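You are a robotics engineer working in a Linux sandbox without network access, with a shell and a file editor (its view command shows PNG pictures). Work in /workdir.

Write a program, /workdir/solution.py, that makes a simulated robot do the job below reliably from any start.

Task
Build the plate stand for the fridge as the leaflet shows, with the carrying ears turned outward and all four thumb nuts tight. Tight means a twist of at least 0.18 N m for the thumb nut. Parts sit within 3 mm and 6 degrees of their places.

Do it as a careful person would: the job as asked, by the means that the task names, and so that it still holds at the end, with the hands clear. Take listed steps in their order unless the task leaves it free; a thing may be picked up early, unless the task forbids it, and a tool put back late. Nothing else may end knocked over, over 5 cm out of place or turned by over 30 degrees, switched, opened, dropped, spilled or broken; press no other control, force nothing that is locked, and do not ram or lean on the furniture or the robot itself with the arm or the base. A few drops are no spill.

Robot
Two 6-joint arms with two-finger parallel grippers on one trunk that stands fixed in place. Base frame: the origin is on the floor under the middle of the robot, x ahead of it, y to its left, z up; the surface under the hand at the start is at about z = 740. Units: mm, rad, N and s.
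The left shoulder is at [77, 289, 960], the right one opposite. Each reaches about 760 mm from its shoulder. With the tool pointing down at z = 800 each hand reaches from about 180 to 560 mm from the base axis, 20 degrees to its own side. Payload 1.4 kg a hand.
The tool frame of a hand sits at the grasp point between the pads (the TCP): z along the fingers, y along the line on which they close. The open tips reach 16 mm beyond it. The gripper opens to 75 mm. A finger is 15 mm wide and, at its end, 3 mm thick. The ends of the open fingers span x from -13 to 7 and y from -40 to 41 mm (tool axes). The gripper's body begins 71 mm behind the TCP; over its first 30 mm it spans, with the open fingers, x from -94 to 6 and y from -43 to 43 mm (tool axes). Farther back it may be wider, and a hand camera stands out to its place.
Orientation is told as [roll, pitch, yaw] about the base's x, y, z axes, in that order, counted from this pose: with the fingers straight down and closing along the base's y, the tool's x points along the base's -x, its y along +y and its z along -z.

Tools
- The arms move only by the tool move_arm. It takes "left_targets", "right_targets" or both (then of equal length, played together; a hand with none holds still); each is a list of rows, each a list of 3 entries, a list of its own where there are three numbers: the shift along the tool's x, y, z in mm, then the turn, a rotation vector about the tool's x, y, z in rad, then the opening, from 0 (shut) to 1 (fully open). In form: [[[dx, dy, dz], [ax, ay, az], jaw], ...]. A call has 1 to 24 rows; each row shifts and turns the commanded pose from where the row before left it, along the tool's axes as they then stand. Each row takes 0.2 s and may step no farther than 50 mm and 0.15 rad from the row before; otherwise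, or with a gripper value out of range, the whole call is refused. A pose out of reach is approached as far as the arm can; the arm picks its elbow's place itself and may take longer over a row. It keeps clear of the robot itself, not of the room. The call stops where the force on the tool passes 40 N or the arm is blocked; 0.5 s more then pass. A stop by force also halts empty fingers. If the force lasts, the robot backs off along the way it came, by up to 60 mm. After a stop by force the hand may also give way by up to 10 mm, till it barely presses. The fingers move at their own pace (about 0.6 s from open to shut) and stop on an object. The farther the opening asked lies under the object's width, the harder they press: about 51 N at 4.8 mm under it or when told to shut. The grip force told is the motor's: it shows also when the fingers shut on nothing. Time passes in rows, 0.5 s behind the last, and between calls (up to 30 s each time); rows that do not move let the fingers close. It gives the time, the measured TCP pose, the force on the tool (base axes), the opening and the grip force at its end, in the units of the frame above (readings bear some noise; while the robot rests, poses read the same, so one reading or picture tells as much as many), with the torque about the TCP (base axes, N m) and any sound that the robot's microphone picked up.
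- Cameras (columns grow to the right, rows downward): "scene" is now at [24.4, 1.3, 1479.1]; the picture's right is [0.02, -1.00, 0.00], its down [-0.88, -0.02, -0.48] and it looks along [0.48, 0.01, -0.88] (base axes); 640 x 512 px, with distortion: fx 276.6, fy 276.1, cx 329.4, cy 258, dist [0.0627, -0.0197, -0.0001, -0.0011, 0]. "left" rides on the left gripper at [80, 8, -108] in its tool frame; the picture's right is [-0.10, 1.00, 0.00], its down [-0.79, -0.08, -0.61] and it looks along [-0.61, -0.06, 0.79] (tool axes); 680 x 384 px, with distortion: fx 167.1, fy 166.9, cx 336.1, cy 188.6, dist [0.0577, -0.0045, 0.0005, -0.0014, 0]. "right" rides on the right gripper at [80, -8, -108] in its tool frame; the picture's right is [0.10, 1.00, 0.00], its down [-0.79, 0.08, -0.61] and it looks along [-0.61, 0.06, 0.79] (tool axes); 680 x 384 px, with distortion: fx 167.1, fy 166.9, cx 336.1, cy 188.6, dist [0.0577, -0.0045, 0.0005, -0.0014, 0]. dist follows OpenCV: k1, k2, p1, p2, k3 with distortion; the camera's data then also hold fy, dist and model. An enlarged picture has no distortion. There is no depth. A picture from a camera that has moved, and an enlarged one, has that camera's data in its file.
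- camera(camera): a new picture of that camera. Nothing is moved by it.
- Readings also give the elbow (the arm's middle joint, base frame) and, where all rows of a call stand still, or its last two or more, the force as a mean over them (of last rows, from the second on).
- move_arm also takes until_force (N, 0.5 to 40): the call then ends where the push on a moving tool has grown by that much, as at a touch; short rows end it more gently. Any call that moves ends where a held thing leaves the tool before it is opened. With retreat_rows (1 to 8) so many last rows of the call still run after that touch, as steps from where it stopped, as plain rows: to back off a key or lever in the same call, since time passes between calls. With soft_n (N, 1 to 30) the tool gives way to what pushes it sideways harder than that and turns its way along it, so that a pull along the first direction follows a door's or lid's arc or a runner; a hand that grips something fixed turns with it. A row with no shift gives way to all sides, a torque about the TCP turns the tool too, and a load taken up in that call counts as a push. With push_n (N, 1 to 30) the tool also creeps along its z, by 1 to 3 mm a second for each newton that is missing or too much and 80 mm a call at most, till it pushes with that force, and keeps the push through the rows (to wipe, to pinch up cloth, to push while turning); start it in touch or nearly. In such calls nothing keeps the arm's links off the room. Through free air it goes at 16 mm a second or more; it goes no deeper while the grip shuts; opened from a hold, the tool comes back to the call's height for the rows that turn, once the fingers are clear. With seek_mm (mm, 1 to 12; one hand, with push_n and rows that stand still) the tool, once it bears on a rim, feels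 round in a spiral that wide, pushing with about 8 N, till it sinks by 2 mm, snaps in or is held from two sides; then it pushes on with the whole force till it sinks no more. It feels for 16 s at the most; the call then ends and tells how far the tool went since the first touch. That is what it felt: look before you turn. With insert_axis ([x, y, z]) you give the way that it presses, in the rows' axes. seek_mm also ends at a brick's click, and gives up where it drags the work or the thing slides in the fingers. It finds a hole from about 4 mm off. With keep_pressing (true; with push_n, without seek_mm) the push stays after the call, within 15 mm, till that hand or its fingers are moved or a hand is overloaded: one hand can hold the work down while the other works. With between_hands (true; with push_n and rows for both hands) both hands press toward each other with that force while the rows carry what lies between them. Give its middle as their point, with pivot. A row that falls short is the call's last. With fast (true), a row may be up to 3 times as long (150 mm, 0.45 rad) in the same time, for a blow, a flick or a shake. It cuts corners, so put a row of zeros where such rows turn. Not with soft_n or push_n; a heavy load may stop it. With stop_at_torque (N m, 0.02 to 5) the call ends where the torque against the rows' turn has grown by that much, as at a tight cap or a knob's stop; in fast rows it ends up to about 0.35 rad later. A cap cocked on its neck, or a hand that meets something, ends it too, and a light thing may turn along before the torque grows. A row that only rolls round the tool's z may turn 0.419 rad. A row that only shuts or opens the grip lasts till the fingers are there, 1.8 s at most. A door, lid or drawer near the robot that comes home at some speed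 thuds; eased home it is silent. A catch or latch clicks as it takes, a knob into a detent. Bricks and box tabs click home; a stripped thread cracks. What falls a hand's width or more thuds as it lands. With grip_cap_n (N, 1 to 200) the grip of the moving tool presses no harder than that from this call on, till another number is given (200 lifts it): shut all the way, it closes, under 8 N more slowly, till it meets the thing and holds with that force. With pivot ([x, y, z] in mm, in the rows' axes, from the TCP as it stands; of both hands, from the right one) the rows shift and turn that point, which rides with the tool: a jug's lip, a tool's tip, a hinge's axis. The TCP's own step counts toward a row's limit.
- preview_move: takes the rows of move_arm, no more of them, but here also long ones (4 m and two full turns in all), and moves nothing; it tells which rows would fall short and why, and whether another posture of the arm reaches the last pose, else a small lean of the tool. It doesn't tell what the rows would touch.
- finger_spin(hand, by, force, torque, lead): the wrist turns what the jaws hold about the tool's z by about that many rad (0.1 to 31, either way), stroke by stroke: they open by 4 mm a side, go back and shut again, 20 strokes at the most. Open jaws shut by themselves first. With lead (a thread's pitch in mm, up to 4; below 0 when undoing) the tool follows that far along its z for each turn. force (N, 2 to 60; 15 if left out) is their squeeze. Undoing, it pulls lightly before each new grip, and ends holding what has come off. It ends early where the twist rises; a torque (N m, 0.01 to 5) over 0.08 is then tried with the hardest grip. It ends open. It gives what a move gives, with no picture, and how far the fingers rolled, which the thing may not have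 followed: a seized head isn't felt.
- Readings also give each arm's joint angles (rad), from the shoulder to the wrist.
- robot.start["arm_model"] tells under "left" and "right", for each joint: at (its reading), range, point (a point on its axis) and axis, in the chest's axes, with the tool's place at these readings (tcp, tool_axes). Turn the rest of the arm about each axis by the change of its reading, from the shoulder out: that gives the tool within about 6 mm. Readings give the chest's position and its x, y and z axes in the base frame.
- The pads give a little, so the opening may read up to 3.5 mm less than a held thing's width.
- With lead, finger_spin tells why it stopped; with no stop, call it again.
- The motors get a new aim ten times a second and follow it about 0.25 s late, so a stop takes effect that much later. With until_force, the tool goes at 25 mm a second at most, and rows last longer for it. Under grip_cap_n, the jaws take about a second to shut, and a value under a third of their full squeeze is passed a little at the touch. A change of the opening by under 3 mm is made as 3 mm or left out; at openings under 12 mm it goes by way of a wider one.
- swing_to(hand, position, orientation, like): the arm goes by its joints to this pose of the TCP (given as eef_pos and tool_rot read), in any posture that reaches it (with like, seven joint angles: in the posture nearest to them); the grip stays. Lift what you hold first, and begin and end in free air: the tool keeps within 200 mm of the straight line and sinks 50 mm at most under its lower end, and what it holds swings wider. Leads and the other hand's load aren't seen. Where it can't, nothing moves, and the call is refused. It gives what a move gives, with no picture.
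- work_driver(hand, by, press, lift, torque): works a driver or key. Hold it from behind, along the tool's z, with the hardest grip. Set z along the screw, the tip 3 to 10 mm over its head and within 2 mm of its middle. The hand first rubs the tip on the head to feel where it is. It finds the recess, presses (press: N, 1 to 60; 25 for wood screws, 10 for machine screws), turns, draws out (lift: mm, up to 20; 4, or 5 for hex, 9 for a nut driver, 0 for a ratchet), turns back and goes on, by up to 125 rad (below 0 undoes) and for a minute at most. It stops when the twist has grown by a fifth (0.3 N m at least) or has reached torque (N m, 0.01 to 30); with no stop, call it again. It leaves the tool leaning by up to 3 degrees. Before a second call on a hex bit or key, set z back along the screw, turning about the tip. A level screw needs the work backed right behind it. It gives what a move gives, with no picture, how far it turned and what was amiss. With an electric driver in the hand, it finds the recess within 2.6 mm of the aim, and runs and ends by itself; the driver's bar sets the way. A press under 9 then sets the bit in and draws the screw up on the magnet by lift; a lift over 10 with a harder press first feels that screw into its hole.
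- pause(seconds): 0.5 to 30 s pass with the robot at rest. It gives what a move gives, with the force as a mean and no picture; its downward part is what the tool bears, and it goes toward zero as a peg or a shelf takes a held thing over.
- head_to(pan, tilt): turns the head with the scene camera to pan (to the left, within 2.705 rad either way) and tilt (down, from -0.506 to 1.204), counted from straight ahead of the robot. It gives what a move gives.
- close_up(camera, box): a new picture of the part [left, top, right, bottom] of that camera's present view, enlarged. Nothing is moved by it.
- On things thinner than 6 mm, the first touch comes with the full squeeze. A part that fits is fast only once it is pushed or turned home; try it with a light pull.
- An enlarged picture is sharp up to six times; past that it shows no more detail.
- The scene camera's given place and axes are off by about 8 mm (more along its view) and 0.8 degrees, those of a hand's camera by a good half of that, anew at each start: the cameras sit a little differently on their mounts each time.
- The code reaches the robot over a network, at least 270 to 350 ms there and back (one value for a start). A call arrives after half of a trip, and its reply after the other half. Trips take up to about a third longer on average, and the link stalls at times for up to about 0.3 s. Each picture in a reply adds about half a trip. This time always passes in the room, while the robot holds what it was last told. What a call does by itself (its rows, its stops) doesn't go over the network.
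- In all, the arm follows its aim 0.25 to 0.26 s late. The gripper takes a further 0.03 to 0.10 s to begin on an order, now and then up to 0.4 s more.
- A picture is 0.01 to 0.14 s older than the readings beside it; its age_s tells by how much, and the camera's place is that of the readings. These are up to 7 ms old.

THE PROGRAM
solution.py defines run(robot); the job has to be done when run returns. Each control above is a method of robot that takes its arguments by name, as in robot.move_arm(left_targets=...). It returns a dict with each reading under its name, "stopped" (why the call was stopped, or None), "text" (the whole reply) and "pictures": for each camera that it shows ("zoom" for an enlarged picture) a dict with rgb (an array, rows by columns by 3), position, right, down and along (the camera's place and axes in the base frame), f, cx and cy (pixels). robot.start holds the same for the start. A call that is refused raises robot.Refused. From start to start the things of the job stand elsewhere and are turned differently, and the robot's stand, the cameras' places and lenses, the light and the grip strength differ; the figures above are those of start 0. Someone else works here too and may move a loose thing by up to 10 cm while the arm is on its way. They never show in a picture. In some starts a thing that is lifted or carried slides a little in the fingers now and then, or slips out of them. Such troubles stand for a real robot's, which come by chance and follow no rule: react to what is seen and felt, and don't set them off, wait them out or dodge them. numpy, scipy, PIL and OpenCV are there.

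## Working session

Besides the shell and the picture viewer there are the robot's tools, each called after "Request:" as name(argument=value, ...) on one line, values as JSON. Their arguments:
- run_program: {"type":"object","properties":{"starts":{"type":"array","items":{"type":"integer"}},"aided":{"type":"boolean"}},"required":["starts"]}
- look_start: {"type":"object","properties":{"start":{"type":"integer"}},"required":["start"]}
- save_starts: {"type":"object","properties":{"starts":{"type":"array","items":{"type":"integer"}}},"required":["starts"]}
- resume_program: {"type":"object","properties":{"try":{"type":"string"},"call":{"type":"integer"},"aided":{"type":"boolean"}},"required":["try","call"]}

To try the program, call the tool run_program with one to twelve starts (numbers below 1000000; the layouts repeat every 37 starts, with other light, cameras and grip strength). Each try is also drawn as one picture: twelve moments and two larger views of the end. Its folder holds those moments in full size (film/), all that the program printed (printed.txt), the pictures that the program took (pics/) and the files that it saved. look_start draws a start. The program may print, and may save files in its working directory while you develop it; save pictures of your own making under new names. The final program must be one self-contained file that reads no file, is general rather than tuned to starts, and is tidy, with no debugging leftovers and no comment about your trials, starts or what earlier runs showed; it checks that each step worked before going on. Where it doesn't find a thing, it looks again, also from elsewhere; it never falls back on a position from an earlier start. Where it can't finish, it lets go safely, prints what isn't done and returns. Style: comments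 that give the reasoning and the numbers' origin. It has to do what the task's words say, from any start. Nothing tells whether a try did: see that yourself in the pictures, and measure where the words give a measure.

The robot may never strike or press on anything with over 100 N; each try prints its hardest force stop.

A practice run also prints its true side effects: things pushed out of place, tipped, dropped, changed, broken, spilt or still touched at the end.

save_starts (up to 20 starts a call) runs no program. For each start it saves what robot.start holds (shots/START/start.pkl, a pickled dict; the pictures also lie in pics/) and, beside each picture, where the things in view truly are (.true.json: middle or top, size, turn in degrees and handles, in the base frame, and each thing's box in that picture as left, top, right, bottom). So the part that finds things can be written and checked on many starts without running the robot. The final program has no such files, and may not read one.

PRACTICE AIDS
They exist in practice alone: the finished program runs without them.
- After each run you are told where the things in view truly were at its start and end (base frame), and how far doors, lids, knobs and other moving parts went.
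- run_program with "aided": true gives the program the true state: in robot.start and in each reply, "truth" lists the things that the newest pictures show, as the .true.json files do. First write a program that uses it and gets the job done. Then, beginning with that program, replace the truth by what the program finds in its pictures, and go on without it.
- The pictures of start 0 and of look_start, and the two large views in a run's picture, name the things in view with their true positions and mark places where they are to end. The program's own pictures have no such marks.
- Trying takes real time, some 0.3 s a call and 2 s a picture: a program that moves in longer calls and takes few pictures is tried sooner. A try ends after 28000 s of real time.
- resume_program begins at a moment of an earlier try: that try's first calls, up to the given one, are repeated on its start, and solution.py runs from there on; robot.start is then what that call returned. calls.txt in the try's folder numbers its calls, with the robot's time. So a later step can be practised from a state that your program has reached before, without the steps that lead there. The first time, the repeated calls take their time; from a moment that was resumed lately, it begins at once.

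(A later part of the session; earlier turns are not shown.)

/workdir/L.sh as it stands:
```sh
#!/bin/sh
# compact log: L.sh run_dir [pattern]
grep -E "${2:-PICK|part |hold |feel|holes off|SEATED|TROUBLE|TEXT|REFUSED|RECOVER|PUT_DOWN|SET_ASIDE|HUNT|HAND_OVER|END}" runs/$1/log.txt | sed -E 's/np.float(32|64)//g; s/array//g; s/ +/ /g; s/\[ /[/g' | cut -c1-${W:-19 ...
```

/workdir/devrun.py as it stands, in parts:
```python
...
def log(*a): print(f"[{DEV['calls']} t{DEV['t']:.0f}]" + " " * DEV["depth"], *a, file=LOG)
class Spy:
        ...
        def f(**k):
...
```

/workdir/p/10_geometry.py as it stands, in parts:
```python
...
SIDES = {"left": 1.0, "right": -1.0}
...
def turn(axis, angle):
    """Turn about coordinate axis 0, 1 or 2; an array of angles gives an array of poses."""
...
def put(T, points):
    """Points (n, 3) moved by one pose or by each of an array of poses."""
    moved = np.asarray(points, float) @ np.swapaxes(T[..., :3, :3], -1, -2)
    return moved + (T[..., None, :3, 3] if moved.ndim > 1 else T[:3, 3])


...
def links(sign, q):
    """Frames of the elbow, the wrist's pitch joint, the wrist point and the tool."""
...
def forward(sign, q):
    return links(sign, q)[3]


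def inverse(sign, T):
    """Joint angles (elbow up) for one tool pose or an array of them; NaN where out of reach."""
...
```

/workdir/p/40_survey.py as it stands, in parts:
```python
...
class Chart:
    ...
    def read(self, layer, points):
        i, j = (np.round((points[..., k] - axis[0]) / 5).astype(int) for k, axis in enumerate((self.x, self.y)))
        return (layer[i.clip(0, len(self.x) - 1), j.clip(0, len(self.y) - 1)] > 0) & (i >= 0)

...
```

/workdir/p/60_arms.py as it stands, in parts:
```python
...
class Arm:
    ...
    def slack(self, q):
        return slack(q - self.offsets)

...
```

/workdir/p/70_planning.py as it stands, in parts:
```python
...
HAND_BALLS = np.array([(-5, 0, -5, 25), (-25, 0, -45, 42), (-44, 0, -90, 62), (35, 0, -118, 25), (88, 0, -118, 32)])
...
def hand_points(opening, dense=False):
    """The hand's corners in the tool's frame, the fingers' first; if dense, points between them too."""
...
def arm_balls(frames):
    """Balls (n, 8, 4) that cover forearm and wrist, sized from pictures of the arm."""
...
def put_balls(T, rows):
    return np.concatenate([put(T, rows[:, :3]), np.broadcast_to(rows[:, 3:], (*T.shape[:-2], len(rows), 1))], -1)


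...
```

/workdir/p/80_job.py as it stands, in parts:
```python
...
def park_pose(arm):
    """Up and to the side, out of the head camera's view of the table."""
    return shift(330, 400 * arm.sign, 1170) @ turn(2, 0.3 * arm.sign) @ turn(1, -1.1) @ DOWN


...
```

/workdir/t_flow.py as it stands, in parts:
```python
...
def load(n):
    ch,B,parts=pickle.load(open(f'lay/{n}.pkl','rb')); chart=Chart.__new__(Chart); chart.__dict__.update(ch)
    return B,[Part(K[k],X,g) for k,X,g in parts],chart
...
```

```bash
cd /workdir; for s in 76 80 85 89 90 96 97 99 101 105 106; do echo "== $s"; W=170 ./L.sh 032_start$s "TROUBLE|SHOVE |HAND_OVER|SEATED NOT|END|Traceback|STRAYED|thud|SET_ASIDE"; done
```

```text
== 76
[46 t141] TEXT STRAYED left [-0.34 -96.24 31.32 -22.83 16.03 7.24] [-0.41 -0.46 1.75 0.83 1.42 -0.1 ] time: 141.3 | left_eef_pos: [347.2, 400.4, 1158.5] | left_contact_fo
[126 t350] TROUBLE in pick the right hand doesn't get to its grip [0.99 0.99 0.37 0.18 0.11 0.2 ]
[414 t1067] TROUBLE in pick the ear isn't in the hand as it should be [0.86]
[572 t1522] TEXT STRAYED right [0.78 21.64 -26.34 17.37 16.33 -4.51] [0.58 1. 1.13 1.08 1.58 1.73] time: 1522.0 | left_eef_pos: [330.2, 396.5, 1169.2] | left_contact_forc
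[581 t1544] TEXT STRAYED left [0.01 30.68 -34.47 25.59 4.14 6.19] [0.58 0.93 1.09 1.14 1.54 1.59] time: 1544.0 | left_eef_pos: [430.3, -1.4, 828.5] | left_contact_force: 
[638 t1700] TROUBLE in see_part the thumb nut isn't where it was [0.42 0.35 0.38 0.4 0.34 0.37]
[648 t1736] TROUBLE in see_part the thumb nut isn't where it was [0.15 0.11 0.22 0.23 0.24 0.21]
[656 t1770] TROUBLE in see_part the thumb nut isn't where it was [0.37 0.35 0.09 0.03 0. 0.17]
[677 t1852] TROUBLE in see_part the thumb nut isn't where it was [0.29 0.37 0.5 0.25 0.23 0.11]
[683 t1888] TROUBLE in see_part the thumb nut isn't where it was [0.12 0.13 0.19 0.18 0.07 0.11]
[704 t1970] TROUBLE in see_part the thumb nut isn't where it was [0.33 0.35 0.47 0.35 0.22 0.19]
[785 t2202] END cpu 623 316 pics
== 80
[9 t28] TEXT STRAYED left [2.89 24.38 -29.67 22.38 7.06 4.92] [0.49 0.15 1.49 1.19 1.61 0.14] time: 27.7 | left_eef_pos: [359.7, 140.7, 1019.5] | left_contact_force: [-1.
[79 t226] TEXT STRAYED right [7.51 -3.3 31.55 -16.99 12.24 -7.36] [0.53 0.85 1.23 1.17 2.06 -1.21] time: 225.6 | left_eef_pos: [329.3, 399.0, 1170.6] | left_contact_force
[103 t280] TEXT STRAYED right [-0.67 24.67 -32.19 17.82 8.67 9.91] [-0.14 1.11 0.77 1.17 1.19 1.77] time: 280.3 | left_eef_pos: [329.2, 399.3, 1174.5] | left_contact_forc
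[205 t517] TROUBLE in straight a move was stopped: stopped in row 8 (left hand): the force on the tool passed its limit at 42 N (the readings are from after the stop); th
[286 t726] TEXT STRAYED right [-0.76 -10.36 49.67 -26.53 10.73 14.34] [0.4 0.89 0.89 1.07 1.59 -0.06] time: 726.5 | left_eef_pos: [329.4, 402.2, 1171.9] | left_contact_fo
[290 t732] TEXT STRAYED right [8.64 27.22 -26.8 7.31 -1.64 9.75] [0.41 0.96 0.93 0.99 1.58 -0.05] time: 732.0 | left_eef_pos: [329.4, 402.2, 1172.0] | left_contact_force:
[294 t739] TROUBLE in pick the right hand doesn't get to its grip [0.89 0.92]
[325 t817] TEXT STRAYED left [6.73 22.01 -30.63 27.89 -6.69 7.36] [0.68 0.95 1.1 0.42 1.5 -0.05] time: 817.3 | left_eef_pos: [518.6, -80.3, 839.8] | left_contact_force: [
[446 t1065] TROUBLE in seat the bar doesn't go on [0.7 0.71 0.71 0.71 0.71 0.71]
[817 t2064] END cpu 468 311 pics
== 85
[18 t49] TEXT STRAYED right [5.22 27.61 -30.4 19.27 7.04 7. ] [1.03 0.52 0.99 1.35 1.67 0.32] time: 49.1 | left_eef_pos: [335.5, 398.8, 1180.1] | left_contact_force: [0.5
[537 t1443] TEXT STRAYED right [-10.22 -18.33 32.15 -21.76 -3.79 4.44] [-0.35 0.09 2.41 0.67 1.4 0.91] time: 1443.3 | left_eef_pos: [331.1, 399.9, 1181.9] | left_contact_
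[543 t1452] TEXT STRAYED right [-4.74 3.31 28.96 -21.32 -11.83 -2.3 ] [-0.35 0.23 2.47 0.52 1.41 1.18] time: 1452.2 | left_eef_pos: [331.1, 399.9, 1181.9] | left_contact_
[624 t1682] TEXT STRAYED right [-1.98 11.2 15.52 -32.06 -7.22 9.66] [0.59 0.52 1.73 0.31 0.31 -0.98] time: 1682.1 | left_eef_pos: [330.4, 396.4, 1178.5] | left_contact_fo
[692 t1862] END cpu 375 264 pics
== 89
[159 t396] TEXT STRAYED right [5.73 22.45 -26.79 32.08 7.86 -0.55] [-0.01 1.13 1. 0.37 0.72 -0.8 ] time: 395.5 | left_eef_pos: [326.0, 405.7, 1166.2] | left_contact_force
[552 t1416] TROUBLE in see_part the thumb nut isn't where it was [0.04 0.05 0.31 0.1 0.05 0.11]
[629 t1650] TROUBLE in turn_nut a move was stopped: stopped in row 23 (left hand): the held thing left the tool; the commanded pose is now the measured one [0.96 0.96 0.9
[657 t1718] TEXT STRAYED right [22.58 68.11 54.4 -128.93 -8.28 21.7 ] [0.39 0.3 2.38 0.73 1.22 0.51] time: 1718.0 | left_eef_pos: [325.5, 405.4, 1165.2] | left_contact_fo
[664 t1732] TEXT STRAYED right [-1.25 -10.07 28.58 -22.73 -12.4 12.51] [-0.53 0.5 2.5 -0.04 0.86 1.87] time: 1732.3 | left_eef_pos: [325.5, 405.4, 1164.9] | left_contact_
[686 t1783] TEXT STRAYED left [9.44 23.99 -28.03 22.09 11.57 10.79] [0.55 1.04 0.87 1.24 1.6 1.83] time: 1782.6 | left_eef_pos: [473.3, 3.3, 824.1] | left_contact_force: 
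[743 t1929] END cpu 399 288 pics
== 90
[325 t886] TEXT move_arm time: 886.4 | left_eef_pos: [510.0, 346.2, 968.2] | left_contact_force: [-1.4, -0.3, -2.5] | left_wrist_torque: [0.02, -0.01, 0.02] | left_openin
[325 t886] TROUBLE in travel a move was stopped: stopped in row 6 (left hand): the held thing left the tool; the commanded pose is now the measured one [0.96 0.96 0.96 0.
[575 t1589] TEXT STRAYED right [1.22 18.86 17.48 -27.96 -6.68 1.76] [-0.5 0.33 2.25 0.67 1.47 -0.5 ] time: 1588.6 | left_eef_pos: [329.9, 397.6, 1171.3] | left_contact_fo
[584 t1618] TROUBLE in travel a move was stopped: stopped in row 13 (right hand): the held thing left the tool; the commanded pose is now the measured one [0.93 0.97 0.93
[596 t1657] TROUBLE in pick the thumb nut can't be taken as it lies [0.74]
[598 t1670] TEXT STRAYED left [-11.52 -18.58 28.17 -3.83 -28.13 7.78] [-0.38 -0.54 1.77 0.83 1.51 -0.03] time: 1669.6 | left_eef_pos: [329.7, 399.6, 1172.0] | left_contac
[611 t1698] TROUBLE in travel a move was stopped: stopped in row 6 (right hand): the held thing left the tool; the commanded pose is now the measured one [0.98 0.98 0.98 
[619 t1724] TEXT STRAYED left [-0.43 28.19 -40.02 24.37 -3.44 -0.84] [1.28 1.17 0.65 1.17 1.74 -1.85] time: 1724.0 | left_eef_pos: [286.2, -220.3, 836.3] | left_contact_f
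[622 t1727] TROUBLE in pick the thumb nut can't be taken as it lies [0.85]
[716 t2028] TROUBLE in pick a move was stopped: stopped in row 1 (left hand): the force on the tool passed its limit at 40 N (the readings are from after the stop); the c
[726 t2062] TROUBLE in pick the thumb nut can't be taken as it lies [0.73]
[733 t2088] TROUBLE in pick the thumb nut can't be taken as it lies [0.85]
[737 t2094] TEXT SHOVE thumb nut [274.94 145.73 737.13]
[752 t2161] HAND_OVER
[822 t2356] END cpu 662 319 pics
== 96
[390 t998] TROUBLE in seat the bar doesn't go on [0.91 0.91 0.42 0.91 0.35 0.82]
[451 t1178] TROUBLE in lower the bar is stuck on its way down [0.97]
[529 t1430] TEXT STRAYED left [6.58 -30.41 15.98 -10.98 9.37 5.82] [0.43 1.08 1.01 1.03 1.56 -1.08] time: 1429.7 | left_eef_pos: [511.9, 130.6, 773.1] | left_contact_forc
[902 t2471] TEXT STRAYED left [1.65 -21.3 48.33 -42.74 -4.07 -3.06] [-0.41 -0.54 1.74 0.8 1.46 -0.01] time: 2470.8 | left_eef_pos: [333.5, 400.8, 1188.8] | left_contact_f
[907 t2474] END cpu 681 331 pics
== 97
[39 t114] SET_ASIDE
[594 t1530] TROUBLE in travel a move was stopped: stopped in row 5 (right hand): the held thing left the tool; the commanded pose is now the measured one [0.87 0.87 0.34 
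[675 t1756] TROUBLE in turn_nut a move was stopped: stopped in row 18 (left hand): the held thing left the tool; the commanded pose is now the measured one [0.95 0.95 0.9
[719 t1859] TEXT STRAYED right [-2.05 -22.32 30.61 -21.25 3.79 12.87] [-0.43 -0.54 1.75 0.78 1.42 0.01] time: 1859.2 | left_eef_pos: [335.9, 404.0, 1175.8] | left_contact
[781 t2018] END cpu 418 298 pics
== 99
[122 t362] SET_ASIDE
[171 t499] SET_ASIDE
[202 t620] TEXT STRAYED right [6.66 13.64 16.8 -33.79 7.62 17.85] [-0.33 0.22 2.61 -0.01 0.55 -1.26] time: 620.5 | left_eef_pos: [330.9, 397.8, 1174.4] | left_contact_for
[280 t833] TEXT STRAYED right [-3.65 24.11 -30.41 18.06 -6.06 -10.64] [0.1 1.02 0.82 1.03 1.6 0.04] time: 833.1 | left_eef_pos: [329.4, 396.7, 1169.4] | left_contact_forc
[476 t1334] SEATED NOT ear good 0.21 n 571 [-0.34 0.42 3.04 0.61 -0.24 0.41] 
[555 t1610] TEXT STRAYED right [-3.47 6.64 28.41 -19.83 -12.27 -5.97] [0.37 0.74 1.54 0.87 1.57 0.31] time: 1609.9 | left_eef_pos: [327.1, 395.8, 1164.7] | left_contact_f
[670 t1952] TROUBLE in turn_nut a move was stopped: stopped in row 23 (left hand): the held thing left the tool; the commanded pose is now the measured one [0.98 0.99 0.9
[703 t2050] TROUBLE in see_part the thumb nut isn't where it was [0.19 0.11 0.21 0.23 0.27 0.26]
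[785 t2307] END cpu 828 294 pics
== 101
[200 t532] TEXT STRAYED left [4.89 10.97 -11.87 78.85 -8.05 -6.24] [0.8 0.78 0.71 1.31 1.38 -0.81] time: 531.6 | left_eef_pos: [407.8, -56.9, 986.3] | left_contact_force:
[598 t1560] TEXT STRAYED left [2.07 12.33 2.78 83.56 -2.03 -8.16] [0.98 0.58 0.94 1.4 1.54 -0.64] time: 1560.0 | left_eef_pos: [314.6, -41.1, 1011.9] | left_contact_force
[676 t1767] TEXT STRAYED left [-5.17 16.1 -4.41 80.25 0.08 -20.42] [0.99 0.57 0.95 1.4 1.54 -0.62] time: 1767.0 | left_eef_pos: [308.3, -42.2, 1010.7] | left_contact_forc
[737 t1925] END cpu 392 289 pics
== 105
[359 t913] TEXT STRAYED left [2.89 1.58 26.07 -16.58 4.84 7.27] [-0.36 0.41 1.98 1.07 1.63 -0.15] time: 913.4 | left_eef_pos: [259.6, 392.4, 850.0] | left_contact_force: 
[425 t1062] TROUBLE in see_part the thumb nut isn't where it was [0.03 0.02 0.02 0.04 0.04 0.02]
[550 t1422] TEXT STRAYED left [7.23 2.9 31.85 -12.03 6.99 13.78] [0.52 1.13 0.67 1.42 1.58 1.87] time: 1422.1 | left_eef_pos: [477.6, 15.7, 831.6] | left_contact_force: [
[607 t1578] TROUBLE in turn_nut a move was stopped: stopped in row 19 (left hand): the held thing left the tool; the commanded pose is now the measured one [0.7 0.59 0.61
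[648 t1680] TEXT STRAYED right [0.68 21.58 -24.43 16.18 13.39 -5.5 ] [0.62 0.84 1.44 0.39 1.36 -0.47] time: 1680.0 | left_eef_pos: [325.2, 401.2, 1153.9] | left_contact_f
[652 t1686] TEXT STRAYED right [5.6 13.71 35.11 -36.85 5.48 6.44] [0.62 0.89 1.41 0.37 1.37 -0.48] time: 1685.5 | left_eef_pos: [325.2, 401.2, 1154.2] | left_contact_forc
[658 t1699] TEXT STRAYED right [-3.93 -18.93 31.82 -4.28 -4.85 6.68] [-0.38 -0.57 1.77 0.8 1.48 -0.12] time: 1699.3 | left_eef_pos: [325.1, 401.1, 1154.8] | left_contact_
[662 t1707] TROUBLE in pick the thumb nut can't be taken as it lies [0.94]
[676 t1748] TEXT STRAYED left [-6.98 -30.08 18.57 7.81 10.03 -11.09] [0.04 0.98 1.27 1.13 1.34 1.11] time: 1747.7 | left_eef_pos: [450.6, 208.0, 783.9] | left_contact_for
[684 t1761] TEXT STRAYED left [8.72 -28.23 15.12 -7.94 13.21 14.58] [0.13 0.77 1.4 1.08 1.58 1.22] time: 1761.3 | left_eef_pos: [449.8, 209.5, 821.8] | left_contact_force
[750 t1939] TROUBLE in turn_nut a move was stopped: stopped in row 22 (left hand): the held thing left the tool; the commanded pose is now the measured one [0.99 0.99 0.9
[786 t2009] END cpu 376 295 pics
== 106
[29 t77] SET_ASIDE
[157 t438] TROUBLE in see_part the short sleeve isn't where it was [0.39 0.39 0.19 0. 0.13 0.42]
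[158 t443] TEXT STRAYED right [-1.18 -13.41 31.1 -0.33 2.72 -0.01] [-0.39 -0.56 1.75 0.76 1.48 -0.05] time: 443.2 | left_eef_pos: [337.1, 405.2, 1183.2] | left_contact_fo
[309 t808] TEXT STRAYED right [7.43 -23.79 25.77 -26.77 13.42 7.29] [1.04 0.52 1.15 0.68 1.55 -0.02] time: 808.5 | left_eef_pos: [333.2, 403.7, 1175.0] | left_contact_for
[376 t963] TROUBLE in pick the ear isn't in the hand as it should be [0.71 0.14 0.68 0.65 0.14 0.11]
[681 t1813] END cpu 365 269 pics
```

Request:
look_start(start=110)

```text
time: 0.0
left_eef_pos: [305.6, 134.1, 968.5]
left_tool_rot: [-0.012, -0.005, -0.004]
left_contact_force: [-0.9, -0.7, -0.1]
left_wrist_torque: [-0.02, 0.02, 0.02]
left_opening: 74.9
left_gripper_force: 0.1
left_joint angles: [0.517, 0.227, 0.0, 1.618, 1.286, 1.562, 0.513]
left_elbow: [128.9, 261.0, 1217.2]
right_eef_pos: [262.6, -463.0, 1022.1]
right_tool_rot: [-0.014, -0.007, -0.007]
right_contact_force: [0.5, 0.2, -0.2]
right_wrist_torque: [0.01, 0.04, 0.0]
right_opening: 74.9
right_gripper_force: 0.1
right_joint angles: [-0.579, 0.091, 0.0, 1.562, 1.477, 1.578, -0.574]
right_elbow: [96.8, -323.9, 1222.9]
chest position: [-0.0, 0.1, 960.2]
chest axes: [[1.0, 0.0, 0.0], [0.0, 1.0, 0.0], [0.0, 0.0, 1.0]]
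head pan, tilt: [0.086, 1.0]
pictures: runs/033_start110/pics/000_scene.png, runs/033_start110/pics/000_right.png, runs/033_start110/pics/000_left.png
```

Request:
save_starts(starts=[110])

```text
shots/110: start.pkl, pics/000_scene.true.json, pics/000_right.true.json, pics/000_left.true.json
```

View /workdir/runs/032_start110/film.png

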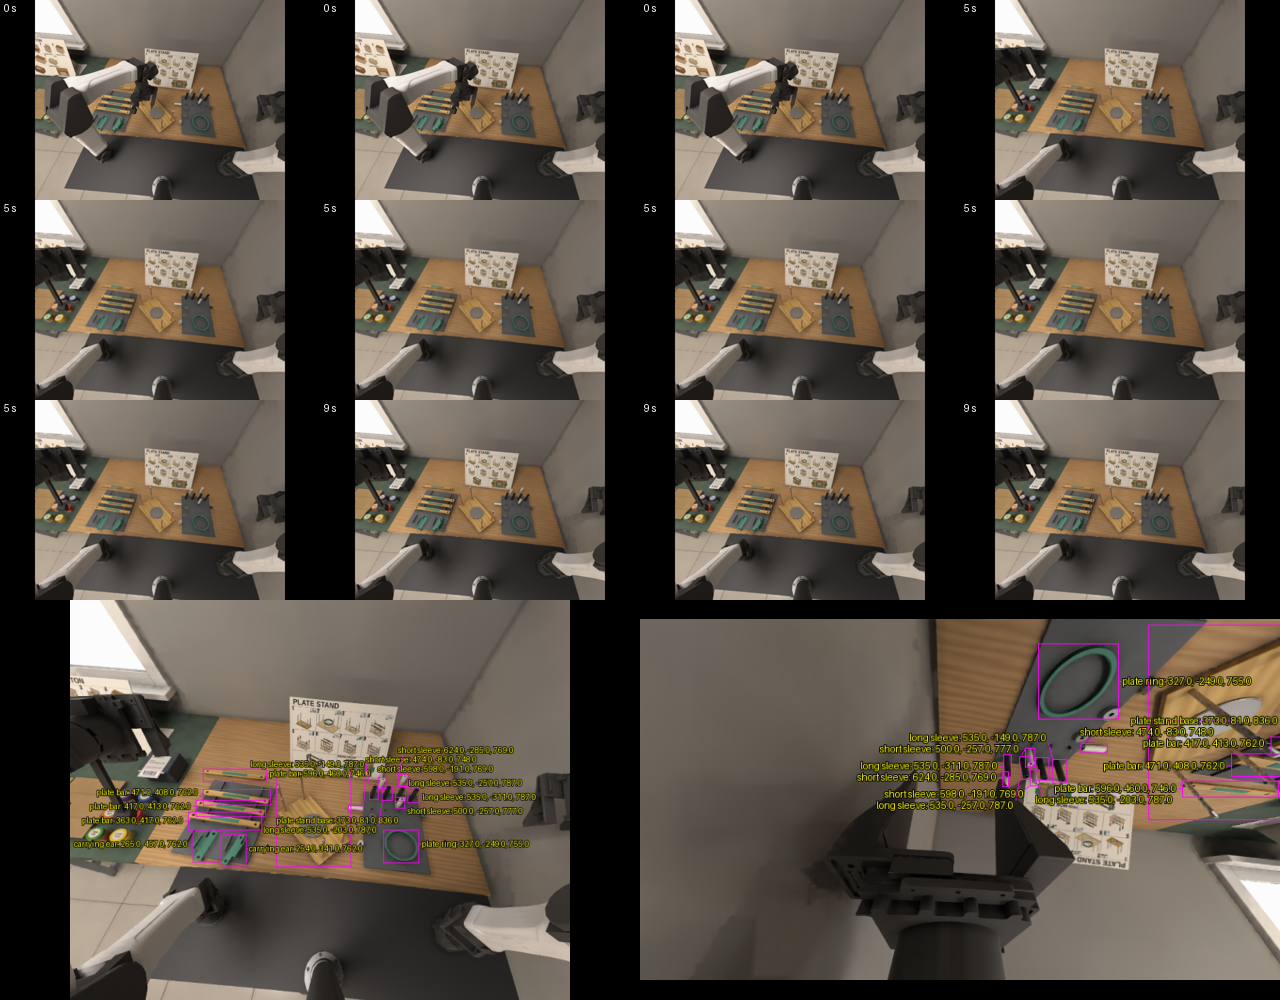

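```bash
cd /workdir; export OMP_NUM_THREADS=1; cat > t_begin.py <<'E'
exec(open('/workdir/dev.py').read())
S={int(f.split('/')[1]):pickle.load(open(f,'rb')) for f in glob.glob('shots/*/start.pkl')}
print(len(S))
for side in SIDES:
    P=np.array([s[side+'_eef_pos'] for s in S.values()]); Q=np.array([s[side+'_joint angles'] for s in S.values()])
    print(side,P.min(0),P.max(0),Q.min(0),Q.max(0)); print(np.sort(P[:,1]).astype(int))
E
python t_begin.py; cat p/10_geometry.py | sed -n 60,142p
```

```text
38
left [260.9  26.8 965.3] [ 369.8  452.3 1014.4] [-0.54  0.09  0.    1.28  1.26  1.56 -0.54] [0.82 0.4  0.   1.79 1.47 1.59 0.82]
[ 26  29  34  36  39  44  52  55  64  82  94  95  98 100 105 106 106 108 114 123 129 132 134 138 140 143 147 148 151 152 196 209 210 210 231 390 439 452]
right [ 204.4 -507.3  965.4] [ 358.7  -55.2 1031.2] [-0.83  0.03  0.    1.45  1.26  1.56 -0.82] [0.77 0.33 0.   1.85 1.52 1.59 0.77]
[-507 -504 -500 -487 -485 -482 -481 -463 -463 -453 -309 -303 -296 -261 -234 -233 -216 -215 -195 -189 -180 -175 -168 -166 -165 -149 -146 -146 -145 -135 -129 -129 -120
 -114 -110 -100  -72  -55]


def twist(x):
    """Pose from a shift x[:3] and a rotation vector x[3:]."""
    T = shift(*x[:3])
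    T[:3, :3] = cv2.Rodrigues(np.array(x[3:], float))[0]
    return T


def untwist(T):
    return np.r_[T[:3, 3], Rotation.from_matrix(T[:3, :3]).as_rotvec()]


def angle_between(A, B):
    return norm(untwist(inv(A) @ B)[3:])


def tilt_of(T):
    return np.arccos(np.clip(T[2, 2], -1, 1))


def yaw_of(T):
    return np.arctan2(T[1, 0], T[0, 0])


def upright(T):
    return shift(*T[:3, 3]) @ turn(2, yaw_of(T))


def around(count):
    return np.arange(count) * 2 * np.pi / count


# -------------------------------------------------------------------------------- kinematics
# Link lengths and joint ranges are those of robot.start["arm_model"], in closed form.

LOW = np.array([-2.583, -1.536, 0.035, -1.536, 0.035, -2.059])
HIGH = np.array([3.019, 2.059, 3.054, 1.536, 3.107, 2.059])
UPPER_ARM, FOREARM, WRIST_LINK = 264.0, np.hypot(245, 60), 74.05
STRAIGHT = np.arctan2(60, 245)  # the elbow's reading when the arm is stretched
TCP = np.array([44.0, 0.0, 166.3])  # from the wrist point, in tool axes
FLANGE = turn(1, np.pi / 2) @ shift(*TCP)


def links(sign, q):
    """Frames of the elbow, the wrist's pitch joint, the wrist point and the tool."""
    q = np.moveaxis(q, -1, 0)
    shoulder = shift(60, 300 * sign, 960) @ turn(2, -sign * q[0]) @ shift(20) @ turn(1, q[1])
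    elbow = shoulder @ shift(z=UPPER_ARM) @ turn(1, q[2] - np.pi / 2)
    pitch = elbow @ shift(245, 0, 60) @ turn(1, q[3])
    wrist = pitch @ shift(WRIST_LINK)
    tool = wrist @ turn(2, sign * (q[4] - np.pi / 2)) @ turn(0, -sign * q[5]) @ FLANGE
    return elbow, pitch, wrist, tool


def forward(sign, q):
    return links(sign, q)[3]


def inverse(sign, T):
    """Joint angles (elbow up) for one tool pose or an array of them; NaN where out of reach."""
    w = T[..., :3, 3] - T[..., :3, :3] @ TCP - [60, 300 * sign, 960]
    azimuth = np.arctan2(w[..., 1], w[..., 0])
    L = turn(2, -azimuth) @ T
    lean = np.arcsin(np.clip(L[..., 1, 2], -1, 1))
    pitch = np.arctan2(-L[..., 2, 2], L[..., 0, 2])
    M = turn(2, -lean) @ turn(1, -pitch) @ L
    x = np.hypot(w[..., 0], w[..., 1]) - 20 - WRIST_LINK * np.cos(pitch)
    h = w[..., 2] + WRIST_LINK * np.sin(pitch)
    c = (x * x + h * h - UPPER_ARM ** 2 - FOREARM ** 2) / (2 * UPPER_ARM * FOREARM)
    bend = np.arccos(np.where(abs(c) < 1, c, np.nan))
    lift = np.arctan2(x, h) - np.arctan2(FOREARM * np.sin(bend), UPPER_ARM + FOREARM * np.cos(bend))
    elbow = bend + STRAIGHT
    return np.stack([-sign * azimuth, lift, elbow, pitch - lift - elbow + np.pi / 2,
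                     np.pi / 2 + sign * lean, -sign * np.arctan2(M[..., 2, 1], M[..., 1, 1])], -1)


def slack(q):
    """How far a posture keeps from the joints' ends and from a stretched elbow (rad)."""
    ends = np.minimum(q - LOW, HIGH - q).min(-1)
    return np.nan_to_num(np.minimum(ends, (q[..., 2] - STRAIGHT - 0.25) / 2), nan=-1)
```

```bash
cd /workdir; F(){ W=${4:-210} ./L.sh 032_start$1 "." | awk -F'[][ ]' -v a=$2 -v b=$3 '$2>=a && $2<=b'; }; F 80 196 207; grep -h "passed its limit" runs/032_start80/log.txt runs/032_start90/log.txt | grep TEXT | cut -c1-900; echo; F 90 708 717; for s in 99 80 96; do grep -B14 -E "TIGHTEN most 0.(1|2[0-4])" runs/032_start$s/log.txt | sed -E 's/.*(tq [-0-9.]+).*/\1/; s/.*(TIGHTEN.*)/\1\n/' | tr '\n' ' '; echo; done
```

```text
[196 t492] straight [279.5 113.1 956.64] off [1.72 -0.55 -0.39] 0.5 deg F [-0.1 -0.3 0.6]
[197 t492] stand left [0.8 0.92 0.86] local [0.23 0.45 0.4 -0.06 -0.01 -0.07] 
[197 t492] holes off [-0.5 -0.87 -0.51 -2.7 ] z [196.91 196.97] tilt 0.1 
[198 t498] feel 1.2 off [1.13 -1.12 -0.43 0.14 -0.84 -0.87] F [1.2 -0.4 -1. ]
[199 t499] straight [279.74 113.54 939.28] off [1. 0.39 -0.35] 0.2 deg F [-0.7 -1.3 2.2]
[200 t499] hold left 23.0 good 0.90 n 252 vs grip [1.27 1.88 -1.43 1.85 1.21 0.28] 
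[201 t499] stand left [0.83 0.94 0.84] local [0.52 -0.14 0.31 -0.03 0.03 0.05] 
[201 t499] holes off [-0.56 0.22 -0.57 -0.95] z [180.35 178.84] tilt 0.7 
[201 t499] LOWER
[202 t506] feel 1.2 off [0.17 -0.87 6.34 0.13 -0.87 4.81] F [1.8 -2.1 3.3]
[203 t510] feel 2.0 off [0.32 -1.03 6.49 0.3 -1.03 4.5 ] F [2.2 -2.5 4.1]
[204 t515] feel 3.0 off [0.76 -1.39 6.3 0.28 -1.27 4.29] F [0.1 -2.5 6. ]
[205 t517] TEXT move_arm time: 517.2 | left_eef_pos: [276.5, 117.1, 923.3] | left_contact_force: [0.2, 0.7, -1.9] | left_wrist_torque: [-0.06, -0.03, 0.01] | left_opening: 23.0 | left_gripper_force: 57.0 | righ
[205 t517] TROUBLE in straight a move was stopped: stopped in row 8 (left hand): the force on the tool passed its limit at 42 N (the readings are from after the stop); the commanded pose is now the measured one
[205 t517] RECOVER
[206 t520] straight [279.71 113.55 973.28] off [0.44 1.12 2.89] 0.5 deg F [-1.7 0.4 -1.5]
[205 t517]     TEXT move_arm time: 517.2 | left_eef_pos: [276.5, 117.1, 923.3] | left_contact_force: [0.2, 0.7, -1.9] | left_wrist_torque: [-0.06, -0.03, 0.01] | left_opening: 23.0 | left_gripper_force: 57.0 | right_eef_pos: [325.0, -402.4, 1171.1] | right_contact_force: [1.3, 0.5, -0.3] | right_wrist_torque: [0.01, 0.01, 0.01] | right_opening: 26.6 | right_gripper_force: 0.1 | left joints allow a turn about the tool's z of: [1.047, -3.316] |  | stops so far: 1, the hardest at 42 N | stopped in row 8 (left hand): the force on the tool passed its limit at 42 N (the readings are from after the stop); the commanded pose is now the measured one
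[716 t2028]   TEXT move_arm time: 2027.9 | left_eef_pos: [268.1, 148.9, 755.9] | left_contact_force: [1.1, 0.3, -1.1] | left_mean force: [-3.04, 14.79, 22.36] | left_wrist_torque: [0.01, -0.01, -0.01] | left_opening: 31.5 | left_gripper_force: 0.0 | right_eef_pos: [324.7, -399.9, 1180.2] | right_contact_force: [0.1, 0.5, 0.6] | right_mean force: [0.11, 0.36, 0.09] | right_wrist_torque: [-0.02, 0.01, -0.01] | right_opening: 36.1 | right_gripper_force: 0.0 | left joints allow a turn about the tool's z of: [4.189, -0.175] |  | stops so far: 1, the hardest at 40 N | stopped in row 1 (left hand): the force on the tool passed its limit at 40 N (the readings are from after the stop); the commanded pose is now the measured one

[708 t1998] travel left [253.81 171.82 818.31] off [-0.02 1.47 -4.72]
[709 t1998] part thumb nut [273.25 143.02 745.84] moved [0.34 -1.12 -3.15] tilt 179 0.87 
[711 t2020] travel left [273.11 175.07 813.03] off [1.71 0.16 -2.73]
[712 t2020] part thumb nut [271.79 143.73 742.77] moved [-1.46 0.72 -3.07] tilt 179 0.87 
[713 t2023] straight [273.12 160.11 777.87] off [-0.43 -0.97 -3.25] 0.4 deg F [-0.1 0. -0.2]
[714 t2025] straight [271.73 147.73 751.34] off [0.55 3.71 3.04] 0.6 deg F [-2.6 8.1 14.2]
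[715 t2027] straight [271.18 144.02 748.3 ] off [0.89 6.81 6.19] 1.2 deg F [-5.1 15.7 23.6]
[716 t2028] TEXT move_arm time: 2027.9 | left_eef_pos: [268.1, 148.9, 755.9] | left_contact_force: [1.1, 0.3, -1.1] | left_mean force: [-3.04, 14.79, 22.36] | left_wrist_torque: [0.01, -0.01, -0.01] | left_open
[716 t2028] TROUBLE in pick a move was stopped: stopped in row 1 (left hand): the force on the tool passed its limit at 40 N (the readings are from after the stop); the commanded pose is now the measured one [0
[716 t2028] RECOVER
[525 t1530]    nut 0.99 tq 0.07 tq 0.10 tq 0.16 tq 0.13 tq 0.18 tq 0.19 tq 0.15 tq 0.15 tq 0.11 tq 0.18 tq 0.21 tq 0.25 tq 0.22 TIGHTEN most 0.15 at 1.80 [123.11 -40.28 177.08]  -- [596 t1735]    nut 0.97 tq 0.10 tq 0.11 tq 0.09 tq 0.10 tq 0.09 tq 0.13 tq 0.15 tq 0.17 tq 0.19 tq 0.16 tq 0.25 tq 0.22 tq 0.32 TIGHTEN most 0.22 at 1.60 [120.93  48.45 177.23]  -- [765 t2274]    nut 0.97 tq 0.13 tq 0.14 tq 0.11 tq 0.14 tq 0.14 tq 0.20 tq 0.14 tq 0.16 tq 0.07 tq 0.14 tq 0.24 tq 0.28 tq 0.27 TIGHTEN most 0.18 at 1.60 [-118.96   44.47  178.84]  
[655 t1632]    nut 0.99 tq 0.07 tq 0.12 tq 0.14 tq 0.15 tq 0.16 tq 0.19 tq 0.18 tq 0.10 tq 0.15 tq 0.21 tq 0.28 tq 0.25 tq 0.32 TIGHTEN most 0.22 at 1.60 [-120.4   -47.43  177.11]  
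[809 t2217]    nut 0.99 tq 0.16 tq 0.18 tq 0.20 tq 0.22 tq 0.21 tq 0.28 tq 0.21 tq 0.33 tq 0.32 tq 0.28 tq 0.22 tq 0.18 tq 0.14 TIGHTEN most 0.23 at 1.80 [-119.69  -47.37  178.01]  
```

```bash
cd /workdir; export OMP_NUM_THREADS=1; cat > t_begin.py <<'E'
exec(open('/workdir/dev.py').read())
S={int(f.split('/')[1]):pickle.load(open(f,'rb')) for f in glob.glob('shots/*/start.pkl')}
def ext(sign,q):
    fr=links(sign,q); b=np.concatenate([arm_balls(fr),put_balls(fr[3],HAND_BALLS)],-2); return (sign*b[...,1]+b[...,3]).max(-1)
def low(sign,q): return put(forward(sign,q),hand_points(75))[...,2].min(-1)
class A: pass
for n,s in sorted(S.items()):
  for side,sign in SIDES.items():
    q=np.delete(s[side+'_joint angles'],2); a=A(); a.sign=sign; park=inverse(sign,park_pose(a))
    out=[]
    for lim in (-9,-0.2,0):
        q1=q.copy(); q1[0]=max(q[0],lim); P=forward(sign,q1); T=turn(1,-0.4)@P; T[:3,3]=P[:3,3]+(30,0,50)
        w=[q,q1,inverse(sign,T),park]; path=np.vstack([np.linspace(a,b,20) for a,b in zip(w,w[1:])]); out+=[int(ext(sign,path).max()),int(low(sign,path).min()),round(float(slack(path).min()),2)]
    if q[0]<0.15: print(n,side,np.int32(s[side+'_eef_pos']),'q1 %.2f start %d park %d'%(q[0],ext(sign,q),ext(sign,park)),out, pickle.load(open(f'lay/{n%37}.pkl','rb'))[0]['sides'] if os.path.exists(f'lay/{n%37}.pkl') else '')
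E
python t_begin.py
python - <<'E'
import glob,re,numpy as np
# bars: three feels at the shoulder
for f in sorted(glob.glob('/workdir/runs/03[12]_*/log.txt')):
    L=open(f).read().split('\n')
    for i,l in enumerate(L):
        if 'LOWER' in l:
            k=i+1; fe=[]
            while ' feel ' in L[k] or 'STRAYED' in L[k]:
                if ' feel ' in L[k]: fe.append(L[k])
                k+=1
            if len(fe)>=2: print(f[14:25],len(fe),re.sub(' +',' ',fe[-1])[:90],'->',re.sub(' +',' ',L[k])[10:105])
E
```

```text
1 right [ 354 -309  968] q1 -0.03 start 371 park 444 [444, 952, 0.24, 444, 952, 0.24, 444, 952, 0.24] [-675.  525.]
3 right [ 227 -500  967] q1 -0.75 start 582 park 444 [585, 950, 0.26, 582, 950, 0.26, 582, 950, 0.26] [-625.  570.]
4 right [ 204 -507 1028] q1 -0.83 start 591 park 444 [593, 1012, 0.03, 591, 1012, 0.03, 591, 1012, 0.03] [-675.  525.]
7 left [301 390 967] q1 -0.29 start 451 park 444 [452, 950, 0.26, 451, 950, 0.26, 451, 950, 0.26] [-670.  525.]
7 right [ 297 -296  967] q1 0.01 start 359 park 444 [444, 950, 0.28, 444, 950, 0.28, 444, 950, 0.28] [-670.  525.]
10 right [ 211 -504  969] q1 -0.81 start 589 park 444 [592, 953, 0.26, 589, 953, 0.26, 589, 953, 0.26] [-615.  580.]
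14 right [ 358 -303  968] q1 -0.02 start 366 park 444 [444, 951, 0.24, 444, 951, 0.24, 444, 951, 0.24] [-620.  580.]
17 left [265 452 965] q1 -0.54 start 524 park 444 [526, 949, 0.26, 524, 949, 0.26, 524, 949, 0.26] [-530.  665.]
57 right [ 246 -481 1003] q1 -0.66 start 559 park 444 [561, 986, 0.13, 559, 986, 0.13, 559, 986, 0.13] [-575.  620.]
61 right [ 325 -261 1031] q1 0.12 start 337 park 444 [444, 1014, 0.02, 444, 1014, 0.02, 444, 1014, 0.02] [-630.  570.]
63 right [ 268 -453  965] q1 -0.55 start 527 park 444 [529, 949, 0.27, 527, 949, 0.27, 527, 949, 0.27] [-530.  665.]
64 right [ 243 -487 1005] q1 -0.68 start 565 park 444 [567, 989, 0.12, 565, 989, 0.12, 565, 989, 0.12] [-585.  610.]
69 left [276 439 965] q1 -0.48 start 507 park 444 [509, 948, 0.27, 507, 948, 0.27, 507, 948, 0.27] [-580.  615.]
69 right [ 243 -482  966] q1 -0.67 start 560 park 444 [563, 950, 0.27, 560, 950, 0.27, 560, 950, 0.27] [-580.  615.]
71 right [ 246 -485  967] q1 -0.67 start 564 park 444 [566, 950, 0.27, 564, 950, 0.27, 564, 950, 0.27] [-575.  625.]
73 right [ 263 -463 1018] q1 -0.58 start 535 park 444 [537, 1001, 0.07, 535, 1001, 0.07, 535, 1001, 0.07] [-545.  655.]
110 right [ 262 -463 1022] q1 -0.58 start 535 park 444 [537, 1005, 0.06, 535, 1005, 0.06, 535, 1005, 0.06] [-545.  655.]
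031_start26 3 [197 t554] feel 3.0 off [-0.87 0.09 6.84 -1.12 0.12 7.2 ] F [ 1.3 -1.5 4.7] ->  straight [282.58 68.17 833.92] off [-0.11 0.19 4.14] 0.4 deg F [-0.6 0.5 2. ]
031_start27 2 [215 t631] feel 2.0 off [-1.42 0.02 -1.16 -1.85 0.04 -0.98] F [ 1.8 -1.4 0.4] ->  straight [397.09 -22.21 833.3 ] off [-1.23 0.67 0.37] 0.3 deg F [0.8 0. 1.2]
031_start27 3 [385 t1112] feel 3.0 off [0.32 1.01 7.42 1.52 0.95 7.78] F [ 1.3 -1.5 3.2] -> ] straight [396.17 12.89 919.88] off [ 0.69 0.42 13.92] 1.1 deg F [2. 1.2 9.6]
031_start28 2 [351 t890] feel 2.0 off [-1.13 -1.22 -2.11 -0.42 -1.17 -1.31] F [ 0.7 -0.2 0. ] ->  straight [372.15 41.42 911.52] off [ 0.63 -0.21 1.64] 0.5 deg F [ 0.4 -0.6 3.3]
031_start29 3 [401 t1030] feel 3.0 off [ 0.28 -0.23 2.65 0.4 0.31 1.91] F [ 1.6 -0.9 0.9] -> ] straight [351.73 186.33 929.41] off [-0.35 0.97 0.45] 0.2 deg F [-1.3 0.1 -0.9]
031_start30 2 [216 t591] feel 2.0 off [-1.68 0.43 -1.42 -1.43 0.42 -1.3 ] F [ 1.1 -0.7 0.2] ->  straight [248.41 57.62 834.86] off [-1.26 2.02 1.59] 0.6 deg F [-0.1 -0.3 1.8]
031_start31 3 [176 t537] feel 3.0 off [-0.03 -0.56 8.92 1.25 -0.45 6.07] F [ 2.6 -2.1 5.4] ->  straight [375.39 7.53 837.08] off [-0.75 0.16 0.34] 0.5 deg F [ 1.4 -1. 4.2]
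031_start32 2 [429 t1102] feel 2.0 off [-1.34 -1.89 2.95 -0.96 -1.87 3.45] F [ 1.5 -1.2 0.9] -> ] straight [222.21 -84.77 928.55] off [-0.2 -1.14 0.69] 0.2 deg F [-0.6 0.8 1.4]
031_start34 2 [197 t524] feel 2.0 off [-1.08 0.22 -0.71 -1.17 0.23 1.25] F [ 2.5 -2. -0.1] ->  straight [298.99 40.86 832.92] off [ 0.07 -0.36 2.19] 0.3 deg F [-1.5 -1. 1.8]
031_start34 2 [351 t905] feel 2.0 off [-1.9 -0.92 0.16 -1.61 -0.97 0.57] F [ 1.8 -0.1 -0.8] ->  straight [298.53 45.07 920.01] off [-0.33 0.4 2.28] 0.2 deg F [-1. -0.3 1.1]
031_start35 2 [210 t559] feel 2.0 off [-1.27 0.34 -3.22 -2.02 0.36 -1.97] F [ 2.5 -1.6 0. ] ->  straight [363.37 22.63 832. ] off [0.02 0.21 0.8 ] 0.2 deg F [ 0.2 -0.5 1.2]
032_start10 2 [449 t1113] feel 2.0 off [-1.92 -0.75 3.32 -1.95 -1.33 3.65] F [ 0.1 -2.8 0.6] -> ] straight [ 341.83 -126.06 929.62] off [-0.14 0.24 1.67] 0.3 deg F [-1.4 2.6 -0.4]
032_start10 3 [216 t566] feel 3.0 off [-0.46 0.14 -0.4 1.18 0.31 1.76] F [ 1.1 -1.3 0.4] ->  straight [360.6 11.94 832.12] off [0.54 0.75 2.35] 0.3 deg F [ 1. -0.3 0. ]
032_start10 2 [329 t838] feel 2.0 off [-0.69 -1.45 -0.78 -0.16 -1.39 -2.14] F [ 1.9 -1.3 0. ] ->  straight [268.78 26.88 920.84] off [ 0.06 -0.08 1.01] 0.2 deg F [ 0.4 -1.1 2.7]
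032_start10 2 [366 t942] feel 2.0 off [-2.01 -1.1 -2.72 -1.87 -1.1 -1.78] F [ 0.3 0.1 -1.6] ->  straight [342.68 35.27 919.14] off [0.86 0.3 1.18] 0.3 deg F [ 0.7 -1.7 2. ]
032_start76 3 [440 t1140] feel 3.0 off [-0.2 0.4 4.43 -0.23 0.08 5.49] F [-0.6 -1.1 1.8] -> ] straight [290.25 -43.65 926.9 ] off [0. 0.05 2.8 ] 0.6 deg F [-1.2 0.6 0.5]
032_start80 3 [204 t515] feel 3.0 off [ 0.76 -1.39 6.3 0.28 -1.27 4.29] F [ 0.1 -2.5 6. ] ->  TEXT move_arm time: 517.2 | left_eef_pos: [276.5, 117.1, 923.3] | left_contact_force: [0.2, 0.
032_start80 3 [499 t1190] feel 3.0 off [-0.45 -0.58 8.31 -0.37 -0.34 7.3 ] F [2.2 0.1 4.7] -> ] straight [358.85 226.74 926.93] off [-0.57 0.08 5.49] 0.6 deg F [-1.8 0.1 4.6]
032_start85 3 [423 t1093] feel 3.0 off [-0.65 -1.14 5.52 -0.71 -1.77 6.44] F [ 0.9 -1. 2.3] -> ] straight [284.83 -38.55 928.47] off [ 0.26 -0.77 3.08] 0.6 deg F [-1. -0.2 2. ]
032_start90 2 [425 t1183] feel 2.0 off [ 0.12 -0.05 2.35 0.11 -0.45 2.56] F [ 0.2 -1.7 0. ] -> ] straight [ 341.98 -130.75 930.4 ] off [-0.47 -0.17 -0.08] 0.1 deg F [-0.4 1.5 -1.4]
032_start96 3 [334 t888] feel 3.0 off [-0.25 -1.27 -1.5 -0.3 -1.24 -0.5 ] F [ 0.9 -0.6 -0.1] ->  straight [288.39 128.28 919.62] off [ 0.83 -0.35 0.08] 0.3 deg F [-0.1 0.1 2. ]
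032_start96 3 [422 t1116] feel 3.0 off [-0.63 -1.45 5.49 -1.73 -0.97 5.54] F [0.4 1.2 2.2] -> ] straight [371.39 92.96 920.26] off [-0.15 0.2 12.6 ] 0.7 deg F [-0.4 0.3 8.9]
032_start96 3 [502 t1335] feel 3.0 off [-0.97 -1.42 3.15 -0.67 -0.74 2.65] F [ 2. -1. 2.3] -> ] straight [380.77 231.15 927.18] off [-1.57 -0.29 1.01] 0.4 deg F [-3. -0.4 -0.6]
032_start99 3 [390 t1104] feel 3.0 off [ 0.15 -0.08 8.16 -0.3 -0.08 6.15] F [ 0.4 -1.1 4.1] -> ] straight [275.97 51.89 923.27] off [ 0.4 0.71 14.34] 0.8 deg F [-2.8 0.4 11.1]
```

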